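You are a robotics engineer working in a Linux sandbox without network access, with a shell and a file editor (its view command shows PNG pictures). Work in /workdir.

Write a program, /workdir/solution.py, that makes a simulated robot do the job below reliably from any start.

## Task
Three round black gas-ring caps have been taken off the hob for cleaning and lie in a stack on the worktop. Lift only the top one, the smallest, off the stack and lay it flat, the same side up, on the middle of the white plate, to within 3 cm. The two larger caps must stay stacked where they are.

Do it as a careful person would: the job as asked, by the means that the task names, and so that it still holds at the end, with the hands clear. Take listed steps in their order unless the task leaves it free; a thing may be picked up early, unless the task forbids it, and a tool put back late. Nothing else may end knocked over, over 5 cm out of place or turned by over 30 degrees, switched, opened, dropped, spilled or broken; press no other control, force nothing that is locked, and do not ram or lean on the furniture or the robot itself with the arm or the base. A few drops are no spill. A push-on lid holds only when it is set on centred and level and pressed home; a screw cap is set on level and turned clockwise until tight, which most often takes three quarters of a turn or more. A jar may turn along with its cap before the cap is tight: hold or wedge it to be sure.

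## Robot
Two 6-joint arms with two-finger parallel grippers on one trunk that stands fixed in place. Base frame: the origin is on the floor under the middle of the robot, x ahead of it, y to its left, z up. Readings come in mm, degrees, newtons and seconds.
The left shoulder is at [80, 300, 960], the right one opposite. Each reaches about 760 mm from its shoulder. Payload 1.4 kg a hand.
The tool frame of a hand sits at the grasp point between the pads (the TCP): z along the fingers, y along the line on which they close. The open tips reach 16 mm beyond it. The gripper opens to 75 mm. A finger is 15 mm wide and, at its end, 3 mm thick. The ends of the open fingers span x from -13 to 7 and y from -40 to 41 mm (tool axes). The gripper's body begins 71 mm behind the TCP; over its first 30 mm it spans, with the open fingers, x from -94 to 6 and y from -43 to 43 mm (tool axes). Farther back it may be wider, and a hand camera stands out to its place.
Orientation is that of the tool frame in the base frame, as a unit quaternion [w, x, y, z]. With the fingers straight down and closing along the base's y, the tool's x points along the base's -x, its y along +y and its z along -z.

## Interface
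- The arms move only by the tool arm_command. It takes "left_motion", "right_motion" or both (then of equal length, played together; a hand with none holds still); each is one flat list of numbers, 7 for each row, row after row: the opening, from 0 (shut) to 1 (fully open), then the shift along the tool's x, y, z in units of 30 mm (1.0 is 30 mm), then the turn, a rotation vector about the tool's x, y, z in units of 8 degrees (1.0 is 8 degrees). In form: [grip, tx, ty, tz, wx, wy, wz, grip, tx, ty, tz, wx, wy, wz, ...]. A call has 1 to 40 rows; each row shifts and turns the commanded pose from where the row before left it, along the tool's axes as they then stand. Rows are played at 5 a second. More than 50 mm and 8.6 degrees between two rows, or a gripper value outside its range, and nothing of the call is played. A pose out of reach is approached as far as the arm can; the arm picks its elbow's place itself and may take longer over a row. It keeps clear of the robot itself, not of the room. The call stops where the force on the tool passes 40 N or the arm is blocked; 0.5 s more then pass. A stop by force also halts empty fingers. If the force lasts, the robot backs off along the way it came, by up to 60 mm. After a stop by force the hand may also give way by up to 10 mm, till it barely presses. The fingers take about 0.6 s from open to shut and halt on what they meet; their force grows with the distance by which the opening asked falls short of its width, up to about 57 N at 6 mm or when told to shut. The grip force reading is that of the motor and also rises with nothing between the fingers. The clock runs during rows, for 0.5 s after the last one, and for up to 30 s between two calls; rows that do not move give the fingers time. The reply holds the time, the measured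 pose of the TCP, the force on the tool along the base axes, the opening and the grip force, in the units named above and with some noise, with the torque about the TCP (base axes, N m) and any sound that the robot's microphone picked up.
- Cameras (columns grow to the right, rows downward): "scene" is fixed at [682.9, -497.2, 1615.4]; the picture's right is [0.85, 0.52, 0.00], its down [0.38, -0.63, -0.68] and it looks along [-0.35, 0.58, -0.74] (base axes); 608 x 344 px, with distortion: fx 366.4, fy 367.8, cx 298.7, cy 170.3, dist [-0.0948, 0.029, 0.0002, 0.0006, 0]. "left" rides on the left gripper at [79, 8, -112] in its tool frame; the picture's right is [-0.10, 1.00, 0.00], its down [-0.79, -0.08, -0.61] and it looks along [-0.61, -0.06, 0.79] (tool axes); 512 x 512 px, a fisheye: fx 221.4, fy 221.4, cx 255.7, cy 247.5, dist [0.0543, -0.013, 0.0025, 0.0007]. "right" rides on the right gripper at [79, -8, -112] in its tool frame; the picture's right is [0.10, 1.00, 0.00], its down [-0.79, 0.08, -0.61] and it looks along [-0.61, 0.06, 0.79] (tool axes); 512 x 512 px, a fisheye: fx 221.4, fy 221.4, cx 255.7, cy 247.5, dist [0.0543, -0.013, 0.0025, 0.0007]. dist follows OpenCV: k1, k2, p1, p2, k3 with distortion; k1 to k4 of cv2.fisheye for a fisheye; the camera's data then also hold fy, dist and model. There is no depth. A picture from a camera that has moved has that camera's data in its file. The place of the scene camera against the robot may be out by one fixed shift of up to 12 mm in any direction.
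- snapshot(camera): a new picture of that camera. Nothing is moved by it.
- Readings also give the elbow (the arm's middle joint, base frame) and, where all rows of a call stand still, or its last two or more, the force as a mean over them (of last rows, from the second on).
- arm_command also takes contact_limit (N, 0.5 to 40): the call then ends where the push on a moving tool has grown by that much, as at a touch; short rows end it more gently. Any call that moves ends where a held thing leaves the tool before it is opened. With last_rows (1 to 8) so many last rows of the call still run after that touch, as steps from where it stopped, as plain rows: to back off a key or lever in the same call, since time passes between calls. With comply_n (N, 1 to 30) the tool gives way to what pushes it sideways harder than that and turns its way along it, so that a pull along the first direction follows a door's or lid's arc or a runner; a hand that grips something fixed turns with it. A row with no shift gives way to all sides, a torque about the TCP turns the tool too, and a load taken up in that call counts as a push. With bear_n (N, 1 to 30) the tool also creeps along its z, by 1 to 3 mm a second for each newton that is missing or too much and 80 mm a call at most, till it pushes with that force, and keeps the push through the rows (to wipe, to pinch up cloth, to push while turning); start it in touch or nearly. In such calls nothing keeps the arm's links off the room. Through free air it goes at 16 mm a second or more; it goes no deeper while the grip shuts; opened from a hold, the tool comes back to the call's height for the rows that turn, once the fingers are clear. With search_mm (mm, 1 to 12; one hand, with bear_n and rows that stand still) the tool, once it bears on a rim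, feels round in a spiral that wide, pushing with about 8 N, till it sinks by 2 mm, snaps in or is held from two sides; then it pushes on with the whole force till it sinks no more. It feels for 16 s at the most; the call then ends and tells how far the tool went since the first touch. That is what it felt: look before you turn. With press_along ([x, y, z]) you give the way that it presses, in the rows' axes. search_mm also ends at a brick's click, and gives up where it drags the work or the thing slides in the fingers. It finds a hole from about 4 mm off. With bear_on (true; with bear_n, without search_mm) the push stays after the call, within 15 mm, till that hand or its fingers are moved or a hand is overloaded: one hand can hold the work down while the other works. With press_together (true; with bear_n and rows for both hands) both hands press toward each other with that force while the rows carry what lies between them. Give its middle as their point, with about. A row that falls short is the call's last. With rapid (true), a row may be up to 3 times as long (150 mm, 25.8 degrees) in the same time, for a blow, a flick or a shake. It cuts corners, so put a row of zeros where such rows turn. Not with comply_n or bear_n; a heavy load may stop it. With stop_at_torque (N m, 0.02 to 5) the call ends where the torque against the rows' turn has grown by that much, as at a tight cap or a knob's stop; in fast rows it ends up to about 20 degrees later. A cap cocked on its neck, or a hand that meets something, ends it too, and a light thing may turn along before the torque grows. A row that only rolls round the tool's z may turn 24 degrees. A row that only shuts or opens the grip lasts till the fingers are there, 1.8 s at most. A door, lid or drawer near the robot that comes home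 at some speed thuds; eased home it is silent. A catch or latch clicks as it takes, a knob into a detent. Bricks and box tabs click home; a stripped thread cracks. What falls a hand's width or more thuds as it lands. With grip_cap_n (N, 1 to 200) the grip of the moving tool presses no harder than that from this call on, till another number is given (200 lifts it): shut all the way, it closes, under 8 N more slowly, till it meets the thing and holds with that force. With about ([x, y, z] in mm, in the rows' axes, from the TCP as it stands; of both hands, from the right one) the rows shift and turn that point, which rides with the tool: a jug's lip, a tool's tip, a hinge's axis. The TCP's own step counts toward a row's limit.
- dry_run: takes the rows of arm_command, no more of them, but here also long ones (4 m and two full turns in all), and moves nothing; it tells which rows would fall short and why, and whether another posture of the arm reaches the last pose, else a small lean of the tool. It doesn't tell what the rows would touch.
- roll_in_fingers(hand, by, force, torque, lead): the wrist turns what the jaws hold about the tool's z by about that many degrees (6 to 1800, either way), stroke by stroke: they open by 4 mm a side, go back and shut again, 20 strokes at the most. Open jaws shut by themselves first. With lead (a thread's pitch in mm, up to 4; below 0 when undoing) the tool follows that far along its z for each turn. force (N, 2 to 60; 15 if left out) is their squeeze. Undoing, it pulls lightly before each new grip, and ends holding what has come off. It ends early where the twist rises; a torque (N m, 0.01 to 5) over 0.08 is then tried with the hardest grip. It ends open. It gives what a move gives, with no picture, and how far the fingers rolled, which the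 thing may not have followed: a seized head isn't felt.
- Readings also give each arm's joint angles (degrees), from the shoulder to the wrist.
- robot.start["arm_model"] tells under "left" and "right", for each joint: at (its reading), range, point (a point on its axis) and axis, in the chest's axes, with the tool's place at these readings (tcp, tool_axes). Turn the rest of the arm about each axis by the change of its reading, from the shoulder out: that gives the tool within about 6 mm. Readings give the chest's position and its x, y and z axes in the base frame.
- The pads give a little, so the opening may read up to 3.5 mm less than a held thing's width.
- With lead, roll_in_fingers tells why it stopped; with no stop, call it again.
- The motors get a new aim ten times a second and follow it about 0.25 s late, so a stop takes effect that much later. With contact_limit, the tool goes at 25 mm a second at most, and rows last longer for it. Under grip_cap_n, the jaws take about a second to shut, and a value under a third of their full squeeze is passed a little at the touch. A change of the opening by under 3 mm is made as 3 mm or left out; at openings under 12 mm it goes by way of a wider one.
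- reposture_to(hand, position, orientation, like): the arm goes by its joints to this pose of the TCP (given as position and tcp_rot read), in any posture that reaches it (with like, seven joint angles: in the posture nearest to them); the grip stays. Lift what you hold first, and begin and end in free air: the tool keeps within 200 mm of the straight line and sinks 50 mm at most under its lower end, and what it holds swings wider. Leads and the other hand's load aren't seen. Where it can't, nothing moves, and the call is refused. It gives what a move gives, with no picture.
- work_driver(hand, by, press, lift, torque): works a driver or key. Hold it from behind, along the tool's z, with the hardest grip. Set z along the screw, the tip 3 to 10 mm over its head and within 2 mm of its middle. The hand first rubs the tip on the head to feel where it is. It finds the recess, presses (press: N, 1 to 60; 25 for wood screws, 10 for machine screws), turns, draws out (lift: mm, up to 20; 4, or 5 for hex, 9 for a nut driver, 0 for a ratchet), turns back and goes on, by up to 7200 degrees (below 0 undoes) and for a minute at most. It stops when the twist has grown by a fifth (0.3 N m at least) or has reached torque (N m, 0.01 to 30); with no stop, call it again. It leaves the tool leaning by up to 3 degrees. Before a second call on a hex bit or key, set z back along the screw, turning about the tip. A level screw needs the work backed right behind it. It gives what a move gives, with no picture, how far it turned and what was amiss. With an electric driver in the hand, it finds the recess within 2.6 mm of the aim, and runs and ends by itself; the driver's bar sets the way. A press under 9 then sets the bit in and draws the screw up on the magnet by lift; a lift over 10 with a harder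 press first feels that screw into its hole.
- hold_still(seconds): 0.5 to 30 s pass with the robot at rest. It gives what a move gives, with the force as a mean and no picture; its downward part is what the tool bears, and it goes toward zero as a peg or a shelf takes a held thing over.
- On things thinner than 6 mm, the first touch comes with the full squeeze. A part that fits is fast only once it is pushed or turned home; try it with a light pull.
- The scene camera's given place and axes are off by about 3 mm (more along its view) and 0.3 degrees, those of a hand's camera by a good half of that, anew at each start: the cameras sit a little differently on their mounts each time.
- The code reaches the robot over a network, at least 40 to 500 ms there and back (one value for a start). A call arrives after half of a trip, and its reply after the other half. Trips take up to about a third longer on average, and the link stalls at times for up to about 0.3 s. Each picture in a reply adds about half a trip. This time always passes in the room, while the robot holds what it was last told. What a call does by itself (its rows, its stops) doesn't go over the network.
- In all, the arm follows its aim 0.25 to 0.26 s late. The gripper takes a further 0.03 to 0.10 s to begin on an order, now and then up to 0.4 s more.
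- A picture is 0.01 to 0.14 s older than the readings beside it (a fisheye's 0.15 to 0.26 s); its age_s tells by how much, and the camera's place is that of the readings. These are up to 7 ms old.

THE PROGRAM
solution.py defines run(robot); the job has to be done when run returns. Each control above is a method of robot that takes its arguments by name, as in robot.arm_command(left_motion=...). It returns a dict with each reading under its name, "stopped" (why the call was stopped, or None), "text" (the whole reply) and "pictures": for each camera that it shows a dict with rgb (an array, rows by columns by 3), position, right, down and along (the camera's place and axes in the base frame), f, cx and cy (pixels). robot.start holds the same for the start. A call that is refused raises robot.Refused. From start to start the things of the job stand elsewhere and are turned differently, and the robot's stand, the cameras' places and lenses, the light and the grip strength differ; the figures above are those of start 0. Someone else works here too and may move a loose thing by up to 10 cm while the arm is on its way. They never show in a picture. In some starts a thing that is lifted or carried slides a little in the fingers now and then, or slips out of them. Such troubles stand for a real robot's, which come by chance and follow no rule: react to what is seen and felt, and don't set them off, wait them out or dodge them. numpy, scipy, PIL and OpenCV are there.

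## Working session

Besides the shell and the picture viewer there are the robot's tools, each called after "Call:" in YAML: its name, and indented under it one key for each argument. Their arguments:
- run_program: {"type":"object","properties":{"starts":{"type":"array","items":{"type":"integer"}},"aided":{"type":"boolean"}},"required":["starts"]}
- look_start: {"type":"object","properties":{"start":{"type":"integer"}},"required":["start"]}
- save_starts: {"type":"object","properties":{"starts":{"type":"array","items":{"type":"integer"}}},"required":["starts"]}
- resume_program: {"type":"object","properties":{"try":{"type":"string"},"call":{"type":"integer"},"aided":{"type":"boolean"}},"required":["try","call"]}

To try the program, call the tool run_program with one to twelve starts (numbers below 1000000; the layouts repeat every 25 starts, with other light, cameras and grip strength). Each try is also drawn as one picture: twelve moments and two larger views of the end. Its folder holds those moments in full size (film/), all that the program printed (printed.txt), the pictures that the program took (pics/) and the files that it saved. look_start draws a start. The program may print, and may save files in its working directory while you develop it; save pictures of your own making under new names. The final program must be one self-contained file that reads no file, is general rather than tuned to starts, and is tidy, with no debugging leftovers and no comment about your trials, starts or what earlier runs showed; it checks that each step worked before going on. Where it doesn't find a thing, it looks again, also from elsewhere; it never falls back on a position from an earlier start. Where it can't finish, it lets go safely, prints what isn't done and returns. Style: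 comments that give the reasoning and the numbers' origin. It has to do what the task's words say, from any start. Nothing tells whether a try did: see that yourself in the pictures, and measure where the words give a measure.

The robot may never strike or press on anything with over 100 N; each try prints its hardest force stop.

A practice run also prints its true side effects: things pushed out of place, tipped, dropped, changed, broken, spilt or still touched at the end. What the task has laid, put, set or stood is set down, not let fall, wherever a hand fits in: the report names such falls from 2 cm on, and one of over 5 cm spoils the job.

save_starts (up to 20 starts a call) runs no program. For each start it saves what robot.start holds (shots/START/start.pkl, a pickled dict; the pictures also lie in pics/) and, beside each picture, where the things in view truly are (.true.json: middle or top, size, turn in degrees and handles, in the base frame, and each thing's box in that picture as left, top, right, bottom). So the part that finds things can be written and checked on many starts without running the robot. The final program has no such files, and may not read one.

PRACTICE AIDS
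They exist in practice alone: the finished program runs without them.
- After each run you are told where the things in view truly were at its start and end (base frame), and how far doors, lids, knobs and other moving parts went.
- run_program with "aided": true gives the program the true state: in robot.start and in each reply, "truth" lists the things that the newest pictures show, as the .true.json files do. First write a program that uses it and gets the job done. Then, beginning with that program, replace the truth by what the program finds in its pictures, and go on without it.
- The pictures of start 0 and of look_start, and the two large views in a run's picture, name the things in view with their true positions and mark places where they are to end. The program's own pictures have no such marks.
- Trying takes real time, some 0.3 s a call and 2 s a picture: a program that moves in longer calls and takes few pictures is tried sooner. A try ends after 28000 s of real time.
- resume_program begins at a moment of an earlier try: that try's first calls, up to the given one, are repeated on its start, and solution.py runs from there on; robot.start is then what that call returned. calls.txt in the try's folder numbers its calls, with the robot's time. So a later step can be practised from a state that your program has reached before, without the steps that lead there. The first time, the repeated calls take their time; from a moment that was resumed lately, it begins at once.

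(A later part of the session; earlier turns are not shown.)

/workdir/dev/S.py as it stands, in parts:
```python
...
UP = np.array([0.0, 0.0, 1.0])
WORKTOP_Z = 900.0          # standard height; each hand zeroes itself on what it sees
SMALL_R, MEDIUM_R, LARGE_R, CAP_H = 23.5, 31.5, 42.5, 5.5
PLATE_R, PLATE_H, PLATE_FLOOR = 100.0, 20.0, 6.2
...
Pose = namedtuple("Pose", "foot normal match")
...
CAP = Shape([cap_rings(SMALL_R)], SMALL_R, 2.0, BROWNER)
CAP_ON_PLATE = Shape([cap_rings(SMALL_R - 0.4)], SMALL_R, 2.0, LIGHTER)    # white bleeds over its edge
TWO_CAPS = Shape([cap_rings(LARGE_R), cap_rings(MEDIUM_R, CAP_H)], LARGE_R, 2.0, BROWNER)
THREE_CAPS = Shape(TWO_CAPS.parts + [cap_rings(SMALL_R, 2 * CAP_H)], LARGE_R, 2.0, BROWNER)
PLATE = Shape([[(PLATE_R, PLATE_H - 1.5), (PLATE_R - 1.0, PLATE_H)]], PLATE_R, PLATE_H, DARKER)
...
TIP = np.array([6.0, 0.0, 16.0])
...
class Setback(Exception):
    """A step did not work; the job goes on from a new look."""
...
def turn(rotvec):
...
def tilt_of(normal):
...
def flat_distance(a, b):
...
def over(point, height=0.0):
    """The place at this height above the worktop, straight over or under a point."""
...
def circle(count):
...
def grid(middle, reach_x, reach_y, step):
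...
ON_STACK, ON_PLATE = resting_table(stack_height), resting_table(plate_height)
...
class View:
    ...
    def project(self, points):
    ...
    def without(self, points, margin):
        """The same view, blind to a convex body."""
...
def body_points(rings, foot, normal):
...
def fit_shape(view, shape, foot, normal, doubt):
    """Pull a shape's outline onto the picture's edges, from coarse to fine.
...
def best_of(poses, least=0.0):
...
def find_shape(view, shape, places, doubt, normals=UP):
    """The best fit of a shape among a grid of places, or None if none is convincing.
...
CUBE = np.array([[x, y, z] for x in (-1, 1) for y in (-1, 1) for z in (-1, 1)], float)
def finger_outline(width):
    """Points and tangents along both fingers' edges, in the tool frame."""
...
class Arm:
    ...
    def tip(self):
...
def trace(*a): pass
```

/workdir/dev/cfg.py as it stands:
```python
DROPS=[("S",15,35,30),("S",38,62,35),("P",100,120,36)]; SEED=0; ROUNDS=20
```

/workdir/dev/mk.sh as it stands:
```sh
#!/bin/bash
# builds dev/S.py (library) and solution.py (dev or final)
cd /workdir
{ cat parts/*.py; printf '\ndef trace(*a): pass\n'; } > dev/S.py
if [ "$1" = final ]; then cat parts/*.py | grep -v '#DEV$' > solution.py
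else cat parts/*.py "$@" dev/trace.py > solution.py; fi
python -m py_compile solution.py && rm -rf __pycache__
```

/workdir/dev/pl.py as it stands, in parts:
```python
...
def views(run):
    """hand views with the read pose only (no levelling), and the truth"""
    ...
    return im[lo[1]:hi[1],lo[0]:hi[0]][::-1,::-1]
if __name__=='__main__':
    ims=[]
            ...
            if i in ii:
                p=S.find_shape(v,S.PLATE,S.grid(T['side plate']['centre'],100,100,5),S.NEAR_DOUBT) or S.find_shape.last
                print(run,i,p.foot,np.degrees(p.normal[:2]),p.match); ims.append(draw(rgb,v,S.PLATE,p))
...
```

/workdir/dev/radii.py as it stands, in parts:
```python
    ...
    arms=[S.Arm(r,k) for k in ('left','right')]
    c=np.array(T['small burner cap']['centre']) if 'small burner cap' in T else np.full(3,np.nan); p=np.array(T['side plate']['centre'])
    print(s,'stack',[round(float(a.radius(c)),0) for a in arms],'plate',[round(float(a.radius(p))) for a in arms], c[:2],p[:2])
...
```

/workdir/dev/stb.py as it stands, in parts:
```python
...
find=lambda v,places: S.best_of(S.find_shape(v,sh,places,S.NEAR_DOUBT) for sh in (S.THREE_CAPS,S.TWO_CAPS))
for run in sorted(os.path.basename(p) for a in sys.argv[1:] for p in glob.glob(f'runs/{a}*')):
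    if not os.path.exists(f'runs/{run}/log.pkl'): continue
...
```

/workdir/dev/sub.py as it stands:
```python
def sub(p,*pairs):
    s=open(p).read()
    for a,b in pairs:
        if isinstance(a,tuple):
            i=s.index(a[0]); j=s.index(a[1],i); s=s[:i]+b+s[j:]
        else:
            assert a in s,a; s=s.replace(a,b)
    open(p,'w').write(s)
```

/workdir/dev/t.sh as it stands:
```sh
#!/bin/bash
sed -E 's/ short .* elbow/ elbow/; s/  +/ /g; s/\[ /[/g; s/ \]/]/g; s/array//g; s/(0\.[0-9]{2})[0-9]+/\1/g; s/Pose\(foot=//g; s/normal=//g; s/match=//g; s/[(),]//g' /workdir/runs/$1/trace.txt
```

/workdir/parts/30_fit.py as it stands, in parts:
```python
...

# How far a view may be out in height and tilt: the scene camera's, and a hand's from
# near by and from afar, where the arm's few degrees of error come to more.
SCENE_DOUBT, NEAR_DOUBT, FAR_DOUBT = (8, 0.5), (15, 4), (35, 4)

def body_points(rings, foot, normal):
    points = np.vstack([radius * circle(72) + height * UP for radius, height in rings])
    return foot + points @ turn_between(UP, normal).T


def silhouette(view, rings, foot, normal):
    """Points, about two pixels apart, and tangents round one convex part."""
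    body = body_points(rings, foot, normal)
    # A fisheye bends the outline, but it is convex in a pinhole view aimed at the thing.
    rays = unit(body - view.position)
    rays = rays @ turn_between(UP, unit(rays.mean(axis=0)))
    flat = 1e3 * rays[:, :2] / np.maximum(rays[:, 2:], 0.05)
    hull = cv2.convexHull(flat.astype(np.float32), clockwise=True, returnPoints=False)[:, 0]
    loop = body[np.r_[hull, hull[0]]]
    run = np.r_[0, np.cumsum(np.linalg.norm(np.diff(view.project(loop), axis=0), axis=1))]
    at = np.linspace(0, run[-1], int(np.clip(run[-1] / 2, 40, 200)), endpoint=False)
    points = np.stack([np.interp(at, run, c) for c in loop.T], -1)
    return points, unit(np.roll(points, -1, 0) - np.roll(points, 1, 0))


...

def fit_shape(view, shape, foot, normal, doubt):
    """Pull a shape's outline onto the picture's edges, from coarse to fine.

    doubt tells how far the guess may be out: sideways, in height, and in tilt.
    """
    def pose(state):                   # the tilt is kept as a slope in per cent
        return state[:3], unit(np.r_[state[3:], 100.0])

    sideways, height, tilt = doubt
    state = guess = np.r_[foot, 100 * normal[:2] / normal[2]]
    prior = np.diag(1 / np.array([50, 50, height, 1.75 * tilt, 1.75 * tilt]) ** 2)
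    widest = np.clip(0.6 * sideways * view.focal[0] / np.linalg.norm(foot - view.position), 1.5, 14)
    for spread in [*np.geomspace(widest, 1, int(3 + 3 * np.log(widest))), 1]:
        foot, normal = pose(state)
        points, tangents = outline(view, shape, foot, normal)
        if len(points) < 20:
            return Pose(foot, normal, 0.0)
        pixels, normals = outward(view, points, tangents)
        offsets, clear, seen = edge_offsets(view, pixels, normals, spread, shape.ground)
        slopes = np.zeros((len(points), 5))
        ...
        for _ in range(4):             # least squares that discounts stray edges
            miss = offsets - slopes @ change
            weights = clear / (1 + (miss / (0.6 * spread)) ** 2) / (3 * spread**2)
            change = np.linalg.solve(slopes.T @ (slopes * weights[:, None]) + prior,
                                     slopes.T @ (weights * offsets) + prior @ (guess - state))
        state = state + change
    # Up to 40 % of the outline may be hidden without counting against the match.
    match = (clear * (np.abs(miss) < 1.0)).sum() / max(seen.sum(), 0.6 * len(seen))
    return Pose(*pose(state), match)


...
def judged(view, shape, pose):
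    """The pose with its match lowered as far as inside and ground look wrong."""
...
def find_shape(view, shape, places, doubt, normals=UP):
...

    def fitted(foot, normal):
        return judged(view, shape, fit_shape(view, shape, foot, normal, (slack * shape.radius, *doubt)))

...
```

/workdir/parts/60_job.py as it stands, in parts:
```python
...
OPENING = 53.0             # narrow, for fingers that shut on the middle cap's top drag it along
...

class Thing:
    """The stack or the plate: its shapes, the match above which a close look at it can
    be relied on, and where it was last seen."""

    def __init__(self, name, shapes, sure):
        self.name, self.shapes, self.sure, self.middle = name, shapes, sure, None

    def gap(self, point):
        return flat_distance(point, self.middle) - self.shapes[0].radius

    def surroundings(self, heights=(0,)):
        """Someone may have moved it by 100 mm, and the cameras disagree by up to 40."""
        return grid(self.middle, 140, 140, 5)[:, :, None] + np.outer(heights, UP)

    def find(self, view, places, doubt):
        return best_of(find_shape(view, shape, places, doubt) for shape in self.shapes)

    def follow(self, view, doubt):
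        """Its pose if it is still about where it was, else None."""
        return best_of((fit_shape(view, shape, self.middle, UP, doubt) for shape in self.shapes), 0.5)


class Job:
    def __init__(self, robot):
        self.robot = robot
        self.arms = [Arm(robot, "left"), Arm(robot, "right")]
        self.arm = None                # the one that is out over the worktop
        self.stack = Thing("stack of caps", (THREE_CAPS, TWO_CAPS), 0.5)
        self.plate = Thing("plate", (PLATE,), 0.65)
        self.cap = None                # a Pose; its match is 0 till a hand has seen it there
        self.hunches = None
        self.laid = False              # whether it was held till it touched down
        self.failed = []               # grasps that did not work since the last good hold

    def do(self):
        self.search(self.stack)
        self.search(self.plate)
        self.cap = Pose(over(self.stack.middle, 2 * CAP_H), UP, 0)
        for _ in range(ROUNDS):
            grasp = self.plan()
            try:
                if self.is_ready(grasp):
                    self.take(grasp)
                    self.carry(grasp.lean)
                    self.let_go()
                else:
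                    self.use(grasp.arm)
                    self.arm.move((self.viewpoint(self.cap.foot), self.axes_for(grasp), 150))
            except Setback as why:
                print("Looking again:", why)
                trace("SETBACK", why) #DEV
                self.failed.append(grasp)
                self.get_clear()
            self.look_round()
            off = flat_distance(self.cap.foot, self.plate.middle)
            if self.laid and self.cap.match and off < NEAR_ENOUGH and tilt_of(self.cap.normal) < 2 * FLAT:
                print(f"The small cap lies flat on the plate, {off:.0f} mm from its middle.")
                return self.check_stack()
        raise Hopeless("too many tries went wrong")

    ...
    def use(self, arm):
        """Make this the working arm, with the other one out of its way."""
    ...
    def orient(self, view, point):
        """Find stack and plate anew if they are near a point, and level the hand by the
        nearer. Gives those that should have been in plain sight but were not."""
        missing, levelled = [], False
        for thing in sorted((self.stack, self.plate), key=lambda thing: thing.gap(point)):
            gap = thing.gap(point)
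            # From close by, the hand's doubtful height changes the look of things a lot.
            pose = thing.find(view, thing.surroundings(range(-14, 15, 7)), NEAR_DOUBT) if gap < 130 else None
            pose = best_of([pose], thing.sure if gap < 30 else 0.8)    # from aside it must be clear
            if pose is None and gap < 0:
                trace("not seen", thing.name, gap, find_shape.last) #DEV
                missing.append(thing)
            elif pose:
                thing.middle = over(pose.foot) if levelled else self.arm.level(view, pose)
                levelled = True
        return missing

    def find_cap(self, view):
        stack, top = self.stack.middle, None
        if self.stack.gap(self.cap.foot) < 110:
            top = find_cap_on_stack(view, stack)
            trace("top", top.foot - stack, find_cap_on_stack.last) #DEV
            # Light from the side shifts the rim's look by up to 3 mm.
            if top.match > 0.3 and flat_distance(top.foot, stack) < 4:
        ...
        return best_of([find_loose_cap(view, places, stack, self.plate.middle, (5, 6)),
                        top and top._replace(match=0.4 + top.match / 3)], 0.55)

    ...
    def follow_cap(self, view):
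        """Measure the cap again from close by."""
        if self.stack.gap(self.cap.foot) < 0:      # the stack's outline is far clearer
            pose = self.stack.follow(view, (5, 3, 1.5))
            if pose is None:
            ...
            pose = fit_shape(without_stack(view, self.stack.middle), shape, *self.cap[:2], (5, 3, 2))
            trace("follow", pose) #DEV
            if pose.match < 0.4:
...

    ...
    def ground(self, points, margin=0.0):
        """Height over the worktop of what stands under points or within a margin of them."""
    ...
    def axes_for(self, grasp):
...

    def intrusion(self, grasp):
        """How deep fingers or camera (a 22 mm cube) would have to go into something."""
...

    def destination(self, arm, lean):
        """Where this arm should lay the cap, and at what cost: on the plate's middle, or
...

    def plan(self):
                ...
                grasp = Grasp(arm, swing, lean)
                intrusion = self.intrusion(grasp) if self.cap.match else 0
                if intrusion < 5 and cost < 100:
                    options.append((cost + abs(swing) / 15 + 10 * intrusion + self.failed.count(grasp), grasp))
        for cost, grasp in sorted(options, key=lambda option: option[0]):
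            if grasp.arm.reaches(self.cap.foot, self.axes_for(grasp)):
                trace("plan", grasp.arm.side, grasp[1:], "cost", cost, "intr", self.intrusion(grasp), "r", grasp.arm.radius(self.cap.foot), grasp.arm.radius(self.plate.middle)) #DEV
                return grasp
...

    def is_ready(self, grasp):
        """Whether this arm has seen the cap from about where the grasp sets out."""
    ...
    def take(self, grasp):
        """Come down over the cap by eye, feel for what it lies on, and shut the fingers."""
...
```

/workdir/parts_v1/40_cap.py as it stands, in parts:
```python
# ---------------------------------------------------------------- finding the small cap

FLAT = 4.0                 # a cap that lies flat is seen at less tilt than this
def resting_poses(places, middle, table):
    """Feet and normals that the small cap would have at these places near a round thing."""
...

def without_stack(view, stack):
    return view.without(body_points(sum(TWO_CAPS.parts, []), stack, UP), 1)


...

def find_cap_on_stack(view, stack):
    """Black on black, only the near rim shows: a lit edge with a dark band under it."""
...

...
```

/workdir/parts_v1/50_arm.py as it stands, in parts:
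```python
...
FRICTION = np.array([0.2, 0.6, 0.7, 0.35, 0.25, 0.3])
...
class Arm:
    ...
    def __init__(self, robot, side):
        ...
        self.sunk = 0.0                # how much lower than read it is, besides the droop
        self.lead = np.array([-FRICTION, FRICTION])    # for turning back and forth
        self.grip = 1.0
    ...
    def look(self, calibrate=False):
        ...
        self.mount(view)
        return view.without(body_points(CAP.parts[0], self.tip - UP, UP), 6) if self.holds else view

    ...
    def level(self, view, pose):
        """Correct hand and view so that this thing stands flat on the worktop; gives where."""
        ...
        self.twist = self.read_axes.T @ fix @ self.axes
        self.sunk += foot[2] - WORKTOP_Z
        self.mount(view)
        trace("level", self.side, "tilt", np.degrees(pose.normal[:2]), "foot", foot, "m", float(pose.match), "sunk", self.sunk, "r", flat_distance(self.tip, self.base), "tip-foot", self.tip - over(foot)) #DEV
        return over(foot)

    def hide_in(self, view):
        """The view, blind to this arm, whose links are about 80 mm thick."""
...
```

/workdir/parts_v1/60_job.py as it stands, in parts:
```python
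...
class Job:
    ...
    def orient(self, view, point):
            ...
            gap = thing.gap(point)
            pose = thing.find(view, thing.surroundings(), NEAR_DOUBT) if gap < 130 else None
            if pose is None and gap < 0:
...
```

View /workdir/dev/v.png

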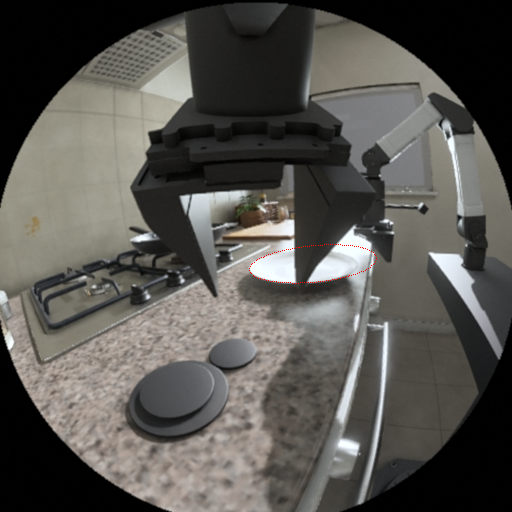

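```bash
cd /workdir && cat > dev/crop.py <<'E'
import pickle,cv2,numpy as np,sys
# usage: crop.py run:idx,idx ...  crops round the small cap's true place
sys.path.insert(0,'dev')
from pl import *
ims=[]
for a in sys.argv[1:]:
    r,ii=a.split(':'); ii=list(map(int,ii.split(',')))
    for i,arm,v,T,rgb in views(r):
        if i not in ii: continue
        c=np.array(T['small burner cap']['centre']); p=v.project(c); h=np.clip(60*221/np.linalg.norm(c-v.position),40,90)
        M=np.array([[-h/135,0,p[0]+200*h/135],[0,-h/135,p[1]+h]])
        im=cv2.warpAffine((255*(rgb[...,::-1]/255.)**0.7).astype(np.uint8),M,(400,270),flags=cv2.INTER_CUBIC|cv2.WARP_INVERSE_MAP)
        cv2.putText(im,f'{r}:{i}',(3,14),0,.5,(0,255,255),1); ims.append(im)
while len(ims)%3 and len(ims)>3: ims.append(ims[0]*0)
cv2.imwrite('dev/v.png',np.vstack([np.hstack(ims[i:i+3]) for i in range(0,len(ims),3)]))
E
python dev/crop.py 013_start13:22,32,38 013_start10:41,44,54,62,67 013_start13:86
```

```text
(no output)
```

View /workdir/dev/v.png

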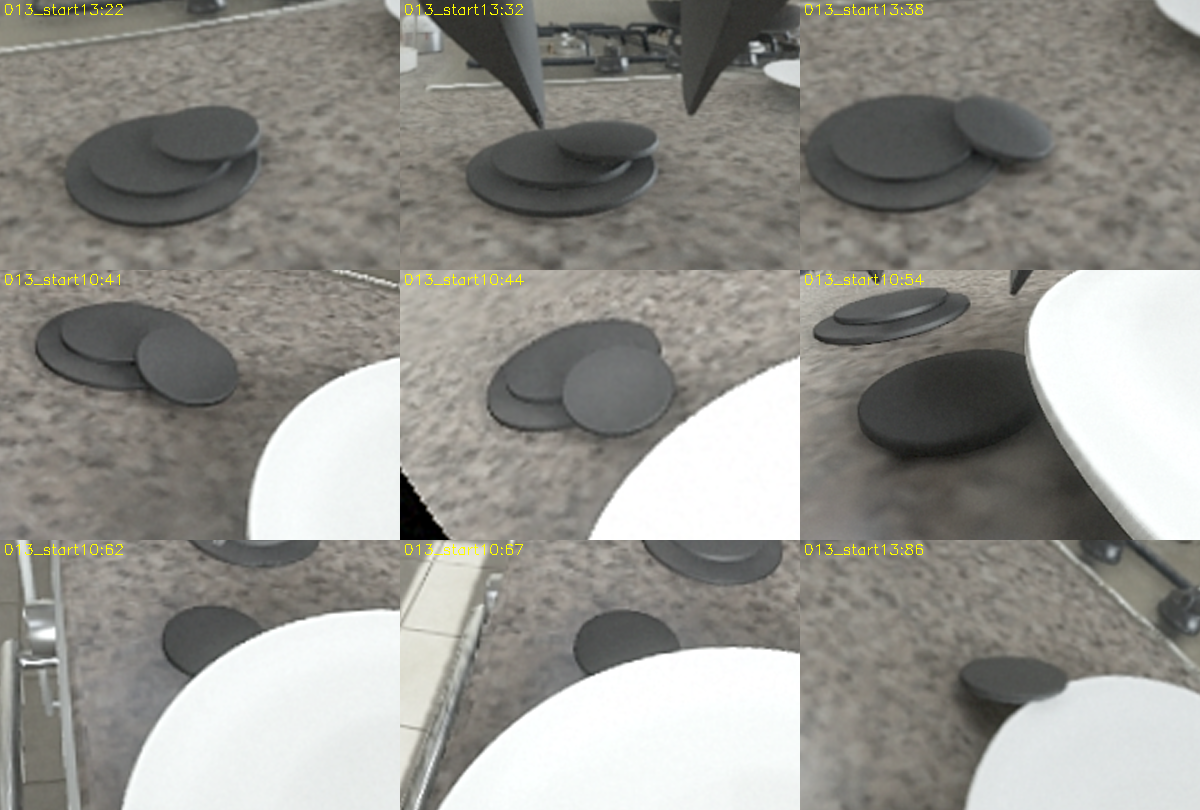

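```bash
cd /workdir && dev/t.sh 013_start13 | awk -F'[][]' '($2>=11 && $2<=44)' | grep -E "level" | cut -c1-90; cat > dev/x.py <<'E'
import sys; sys.path.insert(0,'dev')
from pl import *
for i,arm,v,T,rgb in views('013_start10'):
    if 44<=i<=60: print(i,T['small burner cap']['centre'],arm.tip.round())
for i,arm,v,T,rgb in views('013_start13'):
    if 22<=i<=32 or i in(11,13):
        c=S.over(T['large burner cap']['centre']); off=np.array(T['small burner cap']['centre'])-c-[0,0,2.75]
        a=S.best_of(S.find_shape(v,sh,S.grid(c,30,30,5),S.NEAR_DOUBT) for sh in(S.TWO_CAPS,S.THREE_CAPS))
        b=a
        for k in range(2): b=S.fit_shape(v.without(S.body_points(S.CAP.parts[0],b.foot+off,S.UP),4),S.TWO_CAPS,b.foot,b.normal,(8,15,4))
        print(i,arm.width,*[(p.foot.round(1),np.degrees(p.normal[:2]).round(1),round(p.match,2)) for p in(a,b)])
E
python dev/x.py | sed 's/array//g; s/np.float64//g'
```

```text
[11] level left tilt [-0.29 0.05] foot [523.38 235.62 899.97] m 0.90 sunk -1.99 r 466.87 t
[13] level left tilt [0.28 -0.04] foot [522.37 236.21 899.55] m 0.92 sunk -2.44 r 467.96 t
[22] level left tilt [-0.49 4.3] foot [517.19 241.6 910.07] m 0.83 sunk 7.63 r 425.20 tip-
[26] level left tilt [0.02 0.71] foot [515.21 238.6 899.63] m 0.74 sunk 7.27 r 457.64 tip-
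[28] level left tilt [0.36 -0.49] foot [513.81 235.84 899.45] m 0.63 sunk 6.72 r 457.62 ti
[30] level left tilt [0.39 -0.15] foot [510.72 233.63 900.79] m 0.65 sunk 7.51 r 454.98 ti
[32] level left tilt [0.2 -0.19] foot [510.39 233.23 900.26] m 0.66 sunk 7.77 r 453.42 tip
[38] level left tilt [-0.35 -3.27] foot [525.1 238.79 894.3] m 0.81 sunk 2.07 r 404.54 tip
[41] level left tilt [-1.19 0.37] foot [518.7 236.21 895.48] m 0.84 sunk -2.45 r 422.92 ti
[44] level left tilt [0.55 0.86] foot [522.27 235.75 903.88] m 0.80 sunk 1.42 r 417.44 tip
44 [519.0, 24.0, 909.0] [ 545. -173. 1025.]
46 [519.0, 24.0, 909.0] [ 467.   13. 1004.]
50 [469.0, -20.0, 903.0] [521.  37. 951.]
52 [469.0, -20.0, 903.0] [520.  39. 930.]
54 [469.0, -20.0, 903.0] [518.  40. 923.]
60 [469.0, -20.0, 903.0] [478.  10. 989.]
11 54.0 (([523.2, 235. , 898. ]), ([0.6, 1.7]), (0.9)) (([523.5, 235. , 898. ]), ([0.4, 1.8]), (0.87))
13 54.0 (([521.7, 235.7, 897.7]), ([1.1, 1.7]), (0.92)) (([521.7, 235.7, 897.8]), ([1. , 1.7]), (0.91))
22 52.6 (([516.2, 232.9, 905.8]), ([0.6, 5.9]), (0.83)) (([523.6, 233.8, 899. ]), ([0.5, 2.5]), (0.93))
26 57.6 (([523.6, 235.1, 896.8]), ([0.8, 1.5]), (0.8)) (([524. , 235.1, 896.5]), ([0.8, 1.3]), (0.92))
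28 57.6 (([523.4, 234.6, 897.3]), ([0.5, 1.8]), (0.78)) (([524.3, 234.8, 896.5]), ([0.6, 1.2]), (0.91))
30 57.6 (([522.8, 233.9, 897.5]), ([0.8, 1.7]), (0.78)) (([523.3, 234. , 897.1]), ([0.9, 1.4]), (0.93))
32 57.6 (([523.1, 233.9, 897.3]), ([0.7, 1.7]), (0.77)) (([524.1, 234.2, 896.5]), ([0.8, 1.1]), (0.9))
```

```bash
cd /workdir && python - <<'E'
import sys; sys.path.insert(0,'dev')
from sub import sub
sub('parts/30_fit.py',
("def silhouette(", '''def blind_to(view, shape, foot, normal=UP, margin=1):
    return view.without(body_points(sum(shape.parts, []), foot, normal), margin)


def silhouette('''))
sub('parts/50_arm.py',("view.without(body_points(CAP.parts[0], self.tip - UP, UP), 6)","blind_to(view, CAP, self.tip - UP, margin=6)"))
sub('parts/40_cap.py',
("finding the small cap","finding stack, plate and cap"),
(("def without_stack(", "def find_cap_on_stack"), '''def find_plate(view, places, doubt):
    """From close by, a doubtful height changes the plate's look a lot, so try several."""
    heights = range(-14, 15, 7) if doubt == NEAR_DOUBT else [0]
    return find_shape(view, PLATE, places[:, :, None] + np.outer(heights, UP), doubt)


def find_stack(view, places, doubt):
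    """The small cap may jut out and falsify the fit, so also leave out each side in turn."""
    whole = best_of(find_shape(view, shape, places, doubt) for shape in (THREE_CAPS, TWO_CAPS))
    fits = [whole]
    for side in circle(8) if whole and doubt == NEAR_DOUBT else []:
        rest = blind_to(view, CAP, whole.foot + SIDE * side + CAP_H * UP, margin=MARG)
        fit = judged(rest, TWO_CAPS, fit_shape(rest, TWO_CAPS, whole.foot - BACK * side, whole.normal, (8, *doubt)))
        fits.append(fit._replace(match=fit.match - PEN))
    return best_of(fits)


SIDE, MARG, BACK, PEN = 32, 5, 0, 0.05


def find_loose_cap(view, places, stack, plate, doubt):
    """The small cap on the worktop or the plate, or leaning on stack or plate."""
    view = blind_to(view, TWO_CAPS, stack)
    feet, normals = resting_poses(places, stack, ON_STACK)
    found = [find_shape(blind_to(view, PLATE, plate), CAP, feet, doubt, normals)]
    feet, normals = resting_poses(grid(plate, 126, 126, 3), plate, ON_PLATE)
    for shape in (CAP_ON_PLATE, CAP):
        pose = find_shape(view, shape, feet, doubt, normals)
        if pose and flat_distance(pose.foot, plate) < PLATE_R + SMALL_R:
            found.append(pose)
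    cap = best_of([pose for pose in found if pose and flat_distance(pose.foot, stack) > LARGE_R], 0.55)
    if cap is None:
        return None
    # What the cap rests on tells its distance better than its size does.
    normal = cap.normal if tilt_of(cap.normal) > FLAT else UP
    if flat_distance(cap.foot, plate) < PLATE_R:
        height = resting_poses(over(cap.foot), plate, ON_PLATE)[0][2]
    else:
        height = WORKTOP_Z + SMALL_R * np.hypot(*normal[:2])
    ray = cap.foot - view.position
    return Pose(cap.foot + ray * (height - cap.foot[2]) / ray[2], normal, cap.match)


'''))
sub('parts/60_job.py',
(("class Thing:", "class Job:"), '''class Thing:
    """The stack or the plate: its finder, the match above which a close look at it can
    be relied on, and where it was last seen."""

    def __init__(self, name, radius, find, sure):
        self.name, self.radius, self.find, self.sure = name, radius, find, sure
        self.middle, self.in_sight = None, False

    def gap(self, point):
        return flat_distance(point, self.middle) - self.radius

    def surroundings(self):
        """Someone may have moved it by 100 mm, and the cameras disagree by up to 40."""
        return grid(self.middle, 140, 140, 5)


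'''),
('(THREE_CAPS, TWO_CAPS), 0.5)', 'LARGE_R, find_stack, 0.5)'),
('(PLATE,), 0.65)', 'PLATE_R, find_plate, 0.65)'),
("            # From close by, the hand's doubtful height changes the look of things a lot.\n",""),
("thing.surroundings(range(-14, 15, 7))","thing.surroundings()"),
("            if pose is None and gap < 0:\n", "            thing.in_sight = pose is not None\n            if pose is None and gap < 0:\n"),
("        if self.stack.gap(self.cap.foot) < 110:\n", "        if self.stack.in_sight:\n"),
(("        if self.stack.gap(self.cap.foot) < 0:      # the stack's", "            trace(\"follow\""), '''        if self.stack.gap(self.cap.foot) < 5:      # the stack's outline is far clearer
            offset, shape, rest = self.cap.foot - self.stack.middle, THREE_CAPS, view
            if offset[:2].any():
                shape, rest = TWO_CAPS, blind_to(view, CAP, *self.cap[:2], margin=8)
            pose = fit_shape(rest, shape, self.stack.middle, UP, (5, 3, 1.5))
            if pose.match < self.stack.sure:
                raise Setback("the stack is not where it was")
            self.stack.middle = self.arm.level(view, pose)
            self.cap = self.cap._replace(foot=self.stack.middle + offset)
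        else:
            rest = blind_to(view, TWO_CAPS, self.stack.middle)
            if self.cap.foot[2] < WORKTOP_Z + PLATE_H / 3 and self.plate.gap(self.cap.foot) > 0:
                rest = blind_to(rest, PLATE, self.plate.middle, margin=4)
            shape = CAP_ON_PLATE if self.plate.gap(self.cap.foot) < 0 else CAP
            pose = fit_shape(rest, shape, *self.cap[:2], (5, 3, 2))
'''),
)
E
dev/mk.sh; cat > dev/replay.py <<'E'
# replays look_round's vision on the noted views
import sys,glob,os,copy,time; sys.path.insert(0,'dev')
from pl import *
def cases(prefixes,want):
    for run in sorted(os.path.basename(p) for a in prefixes for p in glob.glob(f'runs/{a}*')):
        if not os.path.exists(f'runs/{run}/notes.pkl'): continue
        N={n['i']:n for n in pickle.load(open(f'runs/{run}/notes.pkl','rb'))}
        for i,arm,v,T,rgb in views(run):
            if i not in N or 'small burner cap' not in T: continue
            c=np.array(T['small burner cap']['centre'])-[0,0,2.75]; st=S.over(T['large burner cap']['centre']); pl=S.over(T['side plate']['centre'])
            if S.flat_distance(arm.tip,c)>100 or not want(S.flat_distance(c,st),S.flat_distance(c,pl)): continue
            yield f"{run.replace('_start','_')}:{i}",copy.copy(arm),v,c,st,pl,T['small burner cap']['tilt']
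def see(arm,v,c,st,pl):
    job=S.Job.__new__(S.Job); job.arm=copy.copy(arm); v=copy.copy(v)
    job.stack=S.Thing('s',S.LARGE_R,S.find_stack,0.5); job.plate=S.Thing('p',S.PLATE_R,S.find_plate,0.65)
    job.stack.middle,job.plate.middle=st.copy(),pl.copy(); job.cap=S.Pose(c,S.UP,0)
    missing=job.orient(v,c); return job,None if missing else job.find_cap(v)
if __name__=='__main__':
    C=list(cases(sys.argv[1].split(','),eval('lambda s,p:'+sys.argv[2])))
    for name,arm,v,c,st,pl,tilt in C:
        near=S.flat_distance(c,st)-42<S.flat_distance(c,pl)-100; ref=st if near else pl
        out=f"{name} {'S' if near else 'P'}{S.flat_distance(c,ref):.0f} t{tilt}"
        for cfg in sys.argv[3:] or ['0']:
            exec(cfg); job,cap=see(arm,v,c,st,pl); th=job.stack if near else job.plate
            out+=' | '+('none' if cap is None else '%.0f,%.0f,%.0f t%.0f m%.2f'%(*(cap.foot-th.middle-c+ref),S.tilt_of(cap.normal),cap.match))+('' if th.in_sight else '*')
        print(out)
E
python dev/replay.py 009,010,012,013 "4<s<90" "S.PEN=1" "S.PEN=.05;S.BACK=0" "S.BACK=4"
```

```text
009_23:84 S13 t0 | -0,-2,-0 t0 m0.67 | -0,-2,-0 t0 m0.67 | -0,-2,-0 t0 m0.67
009_23:93 S13 t0 | -0,-2,-0 t0 m0.68 | -0,-2,-0 t0 m0.68 | -0,-2,-0 t0 m0.68
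009_23:95 S13 t0 | none* | none* | none*
009_23:99 S13 t0 | -1,-3,-0 t0 m0.65 | -1,-3,-0 t0 m0.65 | -1,-3,-0 t0 m0.65
009_23:101 S13 t0 | -3,-2,-0 t0 m0.62 | -3,-1,-0 t0 m0.59 | -3,-1,-0 t0 m0.59
009_23:103 S13 t0 | -2,-4,-0 t0 m0.65 | -2,-4,-0 t0 m0.65 | -2,-4,-0 t0 m0.65
009_5:43 S79 t0 | 4,-1,-0 t0 m0.94 | 4,-1,-0 t0 m0.94 | 4,-1,-0 t0 m0.94
009_5:45 S79 t0 | 5,-0,-0 t0 m0.94 | 5,-0,-0 t0 m0.94 | 5,-0,-0 t0 m0.94
009_5:61 S70 t0 | 4,-0,-0 t0 m0.93 | 4,-0,-0 t0 m0.93 | 4,-0,-0 t0 m0.93
010_0:20 S67 t0 | 1,-0,-0 t0 m0.93 | -0,-1,-0 t0 m0.93 | -0,-1,-0 t0 m0.93
010_0:23 S67 t0 | 1,0,-0 t0 m0.88 | 1,0,-0 t0 m0.88 | 1,0,-0 t0 m0.88
013_1:22 S21 t0 | 1,-2,-0 t0 m0.60 | 1,-2,-0 t0 m0.60 | 1,-2,-0 t0 m0.60
013_1:38 S54 t9 | 1,-2,0 t9 m0.83 | 0,-3,1 t9 m0.83 | 1,-2,0 t9 m0.83
013_10:24 S22 t0 | -0,-2,-0 t0 m0.64 | -0,-2,-0 t0 m0.64 | -0,-2,-0 t0 m0.64
013_10:41 S44 t18 | none | none | none
013_10:46 S44 t18 | -1,1,0 t16 m0.86 | 1,1,1 t18 m0.58 | 1,1,1 t18 m0.58
013_13:22 S20 t0 | -4,0,-0 t0 m0.61 | -5,2,-0 t0 m0.57 | -5,2,-0 t0 m0.57
013_13:38 S43 t18 | 1,-0,1 t18 m0.90 | 2,-1,1 t18 m0.63 | 2,-1,1 t18 m0.64
013_13:41 S43 t18 | 2,-2,1 t17 m0.71 | -11,-167,1 t18 m0.72 | -11,-167,1 t18 m0.72
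013_13:44 S43 t18 | 2,1,1 t19 m0.65 | 2,1,1 t19 m0.65 | 2,1,1 t19 m0.65
013_13:61 S44 t17 | 4,-2,0 t16 m0.87 | 1,0,0 t17 m0.88 | 1,0,0 t17 m0.88
```

```bash
cd /workdir && python - <<'E'
import sys; sys.path.insert(0,'dev')
from sub import sub
sub('parts/40_cap.py',
(("        fit = judged(rest", "    return best_of(fits)"), '''        fit = find_shape(rest, TWO_CAPS, grid(whole.foot, 30, 30, 5), doubt)
        fits.append(fit and fit._replace(match=fit.match - PEN))
    find_stack.last = fits #DEV
'''))
E
dev/mk.sh; python dev/replay.py 013 "4<s<60" "S.PEN=1" "S.PEN=.03"; cat > dev/x.py <<'E'
import sys; sys.path.insert(0,'dev')
from replay import *
ims=[]
for name,arm,v,c,st,pl,tilt in cases(['013'],lambda s,p:4<s<60):
    if name in('013_10:41','013_13:22','013_13:41','013_13:44'):
        p=S.find_stack(v,S.grid(st,140,140,5),S.NEAR_DOUBT)
        print(name,*['%.0f,%.0f,%.0f/%.1f,%.1f m%.2f'%(*(f.foot-st),*np.degrees(f.normal[:2]),f.match) for f in S.find_stack.last if f],sep=' | ')
E
python dev/x.py
```

```text
013_1:22 S21 t0 | 1,-2,-0 t0 m0.60 | 1,-2,-0 t0 m0.60
013_1:38 S54 t9 | 1,-2,0 t9 m0.83 | -0,-2,1 t9 m0.83
013_10:24 S22 t0 | -0,-2,-0 t0 m0.64 | -0,-2,-0 t0 m0.64
013_10:41 S44 t18 | none | -13,19,5 t0 m0.59
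013_10:46 S44 t18 | -1,1,0 t16 m0.86 | 2,1,1 t18 m0.59
013_13:22 S20 t0 | -4,0,-0 t0 m0.61 | -5,2,-0 t0 m0.58
013_13:38 S43 t18 | 1,-0,1 t18 m0.90 | 2,-1,1 t18 m0.64
013_13:41 S43 t18 | 2,-2,1 t17 m0.71 | -11,-167,1 t18 m0.72
013_13:44 S43 t18 | 2,1,1 t19 m0.65 | 2,1,1 t19 m0.65
013_13:61 S44 t17 | 4,-2,0 t16 m0.87 | -1,2,1 t17 m0.89
013_10:41 | -17,-21,29/5.8,-3.3 m0.78 | 34,9,-3/1.1,-5.6 m0.61 | 34,9,-3/1.1,-5.7 m0.66 | 33,9,-2/1.2,-6.3 m0.72 | 33,9,-2/0.7,-6.1 m0.80
013_13:22 | -4,-4,6/0.6,5.9 m0.83 | -3,-4,6/-1.0,6.3 m0.85 | -3,-4,6/-1.3,5.4 m0.73 | 3,-2,0/-0.8,1.3 m0.66 | -3,-4,5/0.3,8.3 m0.70 | -2,-3,7/2.9,8.6 m0.82 | -11,-5,11/2.2,5.8 m0.89 | 4,-3,-2/0.5,2.1 m0.89 | 5,-3,-2/0.4,1.9 m0.88
013_13:41 | -4,1,-3/1.3,-0.5 m0.84 | -4,1,-3/1.1,-0.7 m0.76 | -4,0,-4/0.8,-0.2 m0.76 | -4,1,-3/1.0,-0.3 m0.76 | -4,1,-3/1.4,-0.3 m0.76 | -4,1,-3/1.6,-0.3 m0.77 | -4,1,-3/1.8,-0.5 m0.85 | -4,1,-3/1.2,-0.7 m0.87 | -4,1,-3/1.4,-0.7 m0.81
013_13:44 | -1,-3,-1/1.4,1.9 m0.80 | -2,-3,1/0.8,3.3 m0.70 | -1,-3,-1/1.8,2.3 m0.71 | -29,-5,26/9.1,1.5 m0.59 | 3,-3,-4/0.5,2.2 m0.68 | 1,-3,-2/1.0,2.0 m0.85 | 0,-3,-2/1.1,1.8 m0.89 | 2,-3,-4/0.7,1.2 m0.82
```

```bash
cd /workdir && python - <<'E'
import sys; sys.path.insert(0,'dev')
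from sub import sub
sub('parts/40_cap.py',
(("def find_stack(", "def find_loose_cap"), '''def find_stack(view, places, doubt):
    return best_of(find_shape(view, shape, places, doubt) for shape in (THREE_CAPS, TWO_CAPS))


'''))
sub('parts/30_fit.py',
(("# How far a view may be out", "\n\ndef body_points"), '''# How far a view may be out in height and tilt.
SCENE_DOUBT = (8, 0.5)
NEAR_DOUBT = (15, 4)       # a hand's, by the arm's readings
FAR_DOUBT = (35, 4)        # from afar, those few degrees come to more
LEVELLED_DOUBT = (4, 1.2)  # near where the hand was last levelled by sight
'''),
("    return Pose(*pose(state), match)", "    return Pose(*pose(state), match - 0.01 * (state - guess) @ prior @ (state - guess))"),
("def fit_shape(view, shape, foot, normal, doubt):", "def fit_shape(view, shape, foot, normal, doubt, start=None):"),
("    doubt tells how far the guess may be out: sideways, in height, and in tilt.\n", "    doubt tells how far the guess may be out: sideways, in height, and in tilt. The\n    outline sets out from the guess, or from another place if start is given.\n"),
("    state = guess = np.r_[foot, 100 * normal[:2] / normal[2]]\n", "    guess = np.r_[foot, 100 * normal[:2] / normal[2]]\n    state = guess if start is None else np.r_[start, guess[3:]]\n"),
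(("    def fitted(foot, normal):", "    find_shape.last"), '''    def fitted(i, start=None):
        return judged(view, shape, fit_shape(view, shape, feet[i], normals[i], (slack * shape.radius, *doubt), start))

    if not peaks:
        return None
    best, i = max(((fitted(i), i) for i in peaks[:6]), key=lambda fit: fit[0].match)
    # It may have caught on a shadow: start again nearer and farther.
    ray = best.foot - view.position
    best = best_of([best, *(fitted(i, best.foot + s * scale * ray) for s in (-0.5, 0, 0.5))])
'''))
sub('parts/50_arm.py',
("        self.lead = np.array([-FRICTION", "        self.levelled_at = None\n        self.lead = np.array([-FRICTION"),
("        self.sunk += foot[2] - WORKTOP_Z\n", "        self.sunk += foot[2] - WORKTOP_Z\n        self.levelled_at = self.tip\n"),
("    def hide_in(", '''    def doubts(self):
        """How far out to suppose the hand's view, the likelier first."""
        near = self.levelled_at is not None and flat_distance(self.tip, self.levelled_at) < 150
        return [LEVELLED_DOUBT] * int(near) + [NEAR_DOUBT]

    def hide_in('''))
sub('parts/60_job.py',
(("            pose = thing.find(view, thing.surroundings(), NEAR", "            thing.in_sight"), '''            least = thing.sure if gap < 30 else 0.8    # from aside, only a clear fit counts
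            fits = (thing.find(view, thing.surroundings(), doubt) for doubt in self.arm.doubts() if gap < 130)
            pose = next((fit for fit in fits if fit and fit.match > least), None)
'''))
sub('dev/replay.py',
("            if i not in N or 'small burner cap' not in T: continue\n","            if 'small burner cap' not in T: continue\n"),
("            if S.flat_distance(arm.tip,c)>100 or", """            if i not in N:
                if S.flat_distance(c,st)<2 and S.flat_distance(arm.tip,c)<20 and arm.tip[2]<935:
                    p=S.find_stack(v,S.grid(st,30,30,5),S.NEAR_DOUBT)
                    if p and p.match>0.75: arm.level(v,p)
                continue
            if S.flat_distance(arm.tip,c)>100 or"""))
E
dev/mk.sh; python dev/replay.py 009,010,012,013 "4<s<90" > /tmp/a.txt & python dev/replay.py 009,010,012,013 "s>=90 and p>30" > /tmp/b.txt; wait; paste /tmp/a.txt /tmp/b.txt | column -t -s$'\t'
```

```text
bash: column: command not found
```

```bash
cd /workdir && paste /tmp/a.txt /tmp/b.txt
```

```text
009_23:84 S13 t0 | 0,-2,-0 t0 m0.67	010_5:25 P183 t0 | -9,-0,-0 t0 m0.91
009_23:93 S13 t0 | 0,-2,-0 t0 m0.68	010_5:30 P183 t0 | -14,-5,-0 t0 m0.94
009_23:95 S13 t0 | -1,-4,-0 t0 m0.67	012_18:29 S113 t0 | -2,-1,-0 t0 m0.83
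009_23:99 S13 t0 | -23,30,-0 t0 m0.64	012_18:33 S113 t0 | 1,-4,-0 t0 m0.91
009_23:101 S13 t0 | -2,-4,-0 t0 m0.66	012_3:21 P44 t0 | -3,1,1 t0 m0.96
009_23:103 S13 t0 | -2,-5,-0 t0 m0.65	012_3:23 P44 t0 | -2,3,1 t0 m0.85
009_5:43 S79 t0 | 4,-1,-0 t0 m0.94	013_1:59 P130 t0 | 3,2,-0 t0 m0.89*
009_5:45 S79 t0 | 4,-0,-0 t0 m0.94	013_1:75 P133 t0 | 6,1,-0 t0 m0.90*
009_5:61 S70 t0 | 2,-2,-0 t0 m0.93	013_1:78 P133 t0 | 4,2,-0 t0 m0.90*
010_0:20 S67 t0 | 2,-0,-0 t0 m0.93	013_1:94 P142 t0 | -8,-1,-0 t0 m0.89
010_0:23 S67 t0 | 2,-3,-0 t0 m0.89	013_10:60 P121 t0 | 1,9,-0 t0 m0.73*
013_1:22 S21 t0 | 1,-1,-0 t0 m0.60	013_10:62 P121 t0 | -1,-2,-0 t0 m0.91
013_1:38 S54 t9 | 2,-1,0 t8 m0.83	013_10:65 P121 t0 | -2,13,-0 t0 m0.90*
013_10:24 S22 t0 | 1,-1,-0 t0 m0.64	013_10:67 P121 t0 | none*
013_10:41 S44 t18 | -0,1,-0 t15 m0.83	013_10:70 P121 t0 | -0,-0,-0 t0 m0.94
013_10:46 S44 t18 | -0,1,0 t15 m0.86	013_10:72 P121 t0 | none*
013_13:22 S20 t0 | 0,-4,-0 t0 m0.64	013_10:75 P121 t0 | -0,-1,-0 t0 m0.94
013_13:38 S43 t18 | 1,-0,1 t17 m0.89	013_10:77 P121 t0 | none*
013_13:41 S43 t18 | 2,-4,0 t16 m0.71	013_10:80 P121 t0 | -0,-1,-0 t0 m0.94
013_13:44 S43 t18 | 1,-0,1 t18 m0.88	013_10:82 P121 t0 | none*
013_13:61 S44 t17 | 3,-2,0 t16 m0.87	013_10:85 P121 t0 | -0,-1,-0 t0 m0.95
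	013_10:87 P121 t0 | none*
	013_10:90 P121 t0 | -0,-1,-0 t0 m0.94
	013_10:92 P121 t0 | none*
	013_10:95 P121 t0 | -0,-1,-0 t0 m0.94
	013_13:80 P115 t31 | -11,-0,0 t30 m0.77
	013_13:82 P115 t31 | -11,-4,2 t34 m0.66
	013_13:84 P115 t31 | -14,-1,0 t30 m0.73
	013_13:86 P115 t31 | -11,-3,2 t33 m0.65
	013_13:88 P115 t31 | -12,1,0 t29 m0.74
	013_13:90 P115 t31 | -11,-3,2 t33 m0.66
	013_13:92 P115 t31 | -14,-0,1 t31 m0.67
	013_13:94 P115 t31 | -10,-3,2 t34 m0.68
```

```bash
cd /workdir && python - <<'E'
import sys; sys.path.insert(0,'dev')
from sub import sub
sub('parts/60_job.py',
("match=0.4 + top.match / 3","match=0.2 + 0.8 * top.match"),
(("    def intrusion(", "    def destination("), '''    def hindrance(self, grasp):
        """The cost of how deep fingers and camera (a 22 mm cube) would have to go into
        something, and, far less, its line of sight to the cap."""
        def depth(points):
            return max(0.0, (WORKTOP_Z + self.ground(points, 2.0) - points[:, 2]).max())

        hand = np.vstack([finger_outline(OPENING)[0], grasp.arm.camera_place + 14 * CUBE])
        hand = self.cap.foot + (hand - TIP) @ self.axes_for(grasp).T
        sight = np.linspace(self.cap.foot + CAP_H * UP, hand[-8:].mean(axis=0), 50)
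        return 10 * depth(hand) + depth(sight)

'''),
(("                intrusion = self.intrusion", "        for cost, grasp in sorted"), '''                hindrance = self.hindrance(grasp) if self.cap.match else 0
                # Each new look shifts the costs a little, so be ever less willing to change.
                habit = self.failed.count(grasp) - 1.5 * self.approaches * self.is_ready(grasp)
                if hindrance < 50 and cost < 100:
                    options.append((cost + abs(swing) / 15 + hindrance + habit, grasp))
'''),
('"intr", self.intrusion(grasp)','"intr", self.hindrance(grasp)'),
("        self.laid = False ", "        self.approaches = 0            # since the last try at taking it\n        self.laid = False "),
("                    self.take(grasp)\n","                    self.approaches = 0\n                    self.take(grasp)\n"),
("                    self.use(grasp.arm)\n","                    self.approaches += 1\n                    self.use(grasp.arm)\n"),
)
E
echo 'DROPS=[("S",10,30,30),("S",30,50,35),("P",85,105,36),("P",60,80,36)]; SEED=0; ROUNDS=24' > dev/cfg.py; dev/mk.sh dev/drop.py dev/cfg.py
```

```text
(no output)
```

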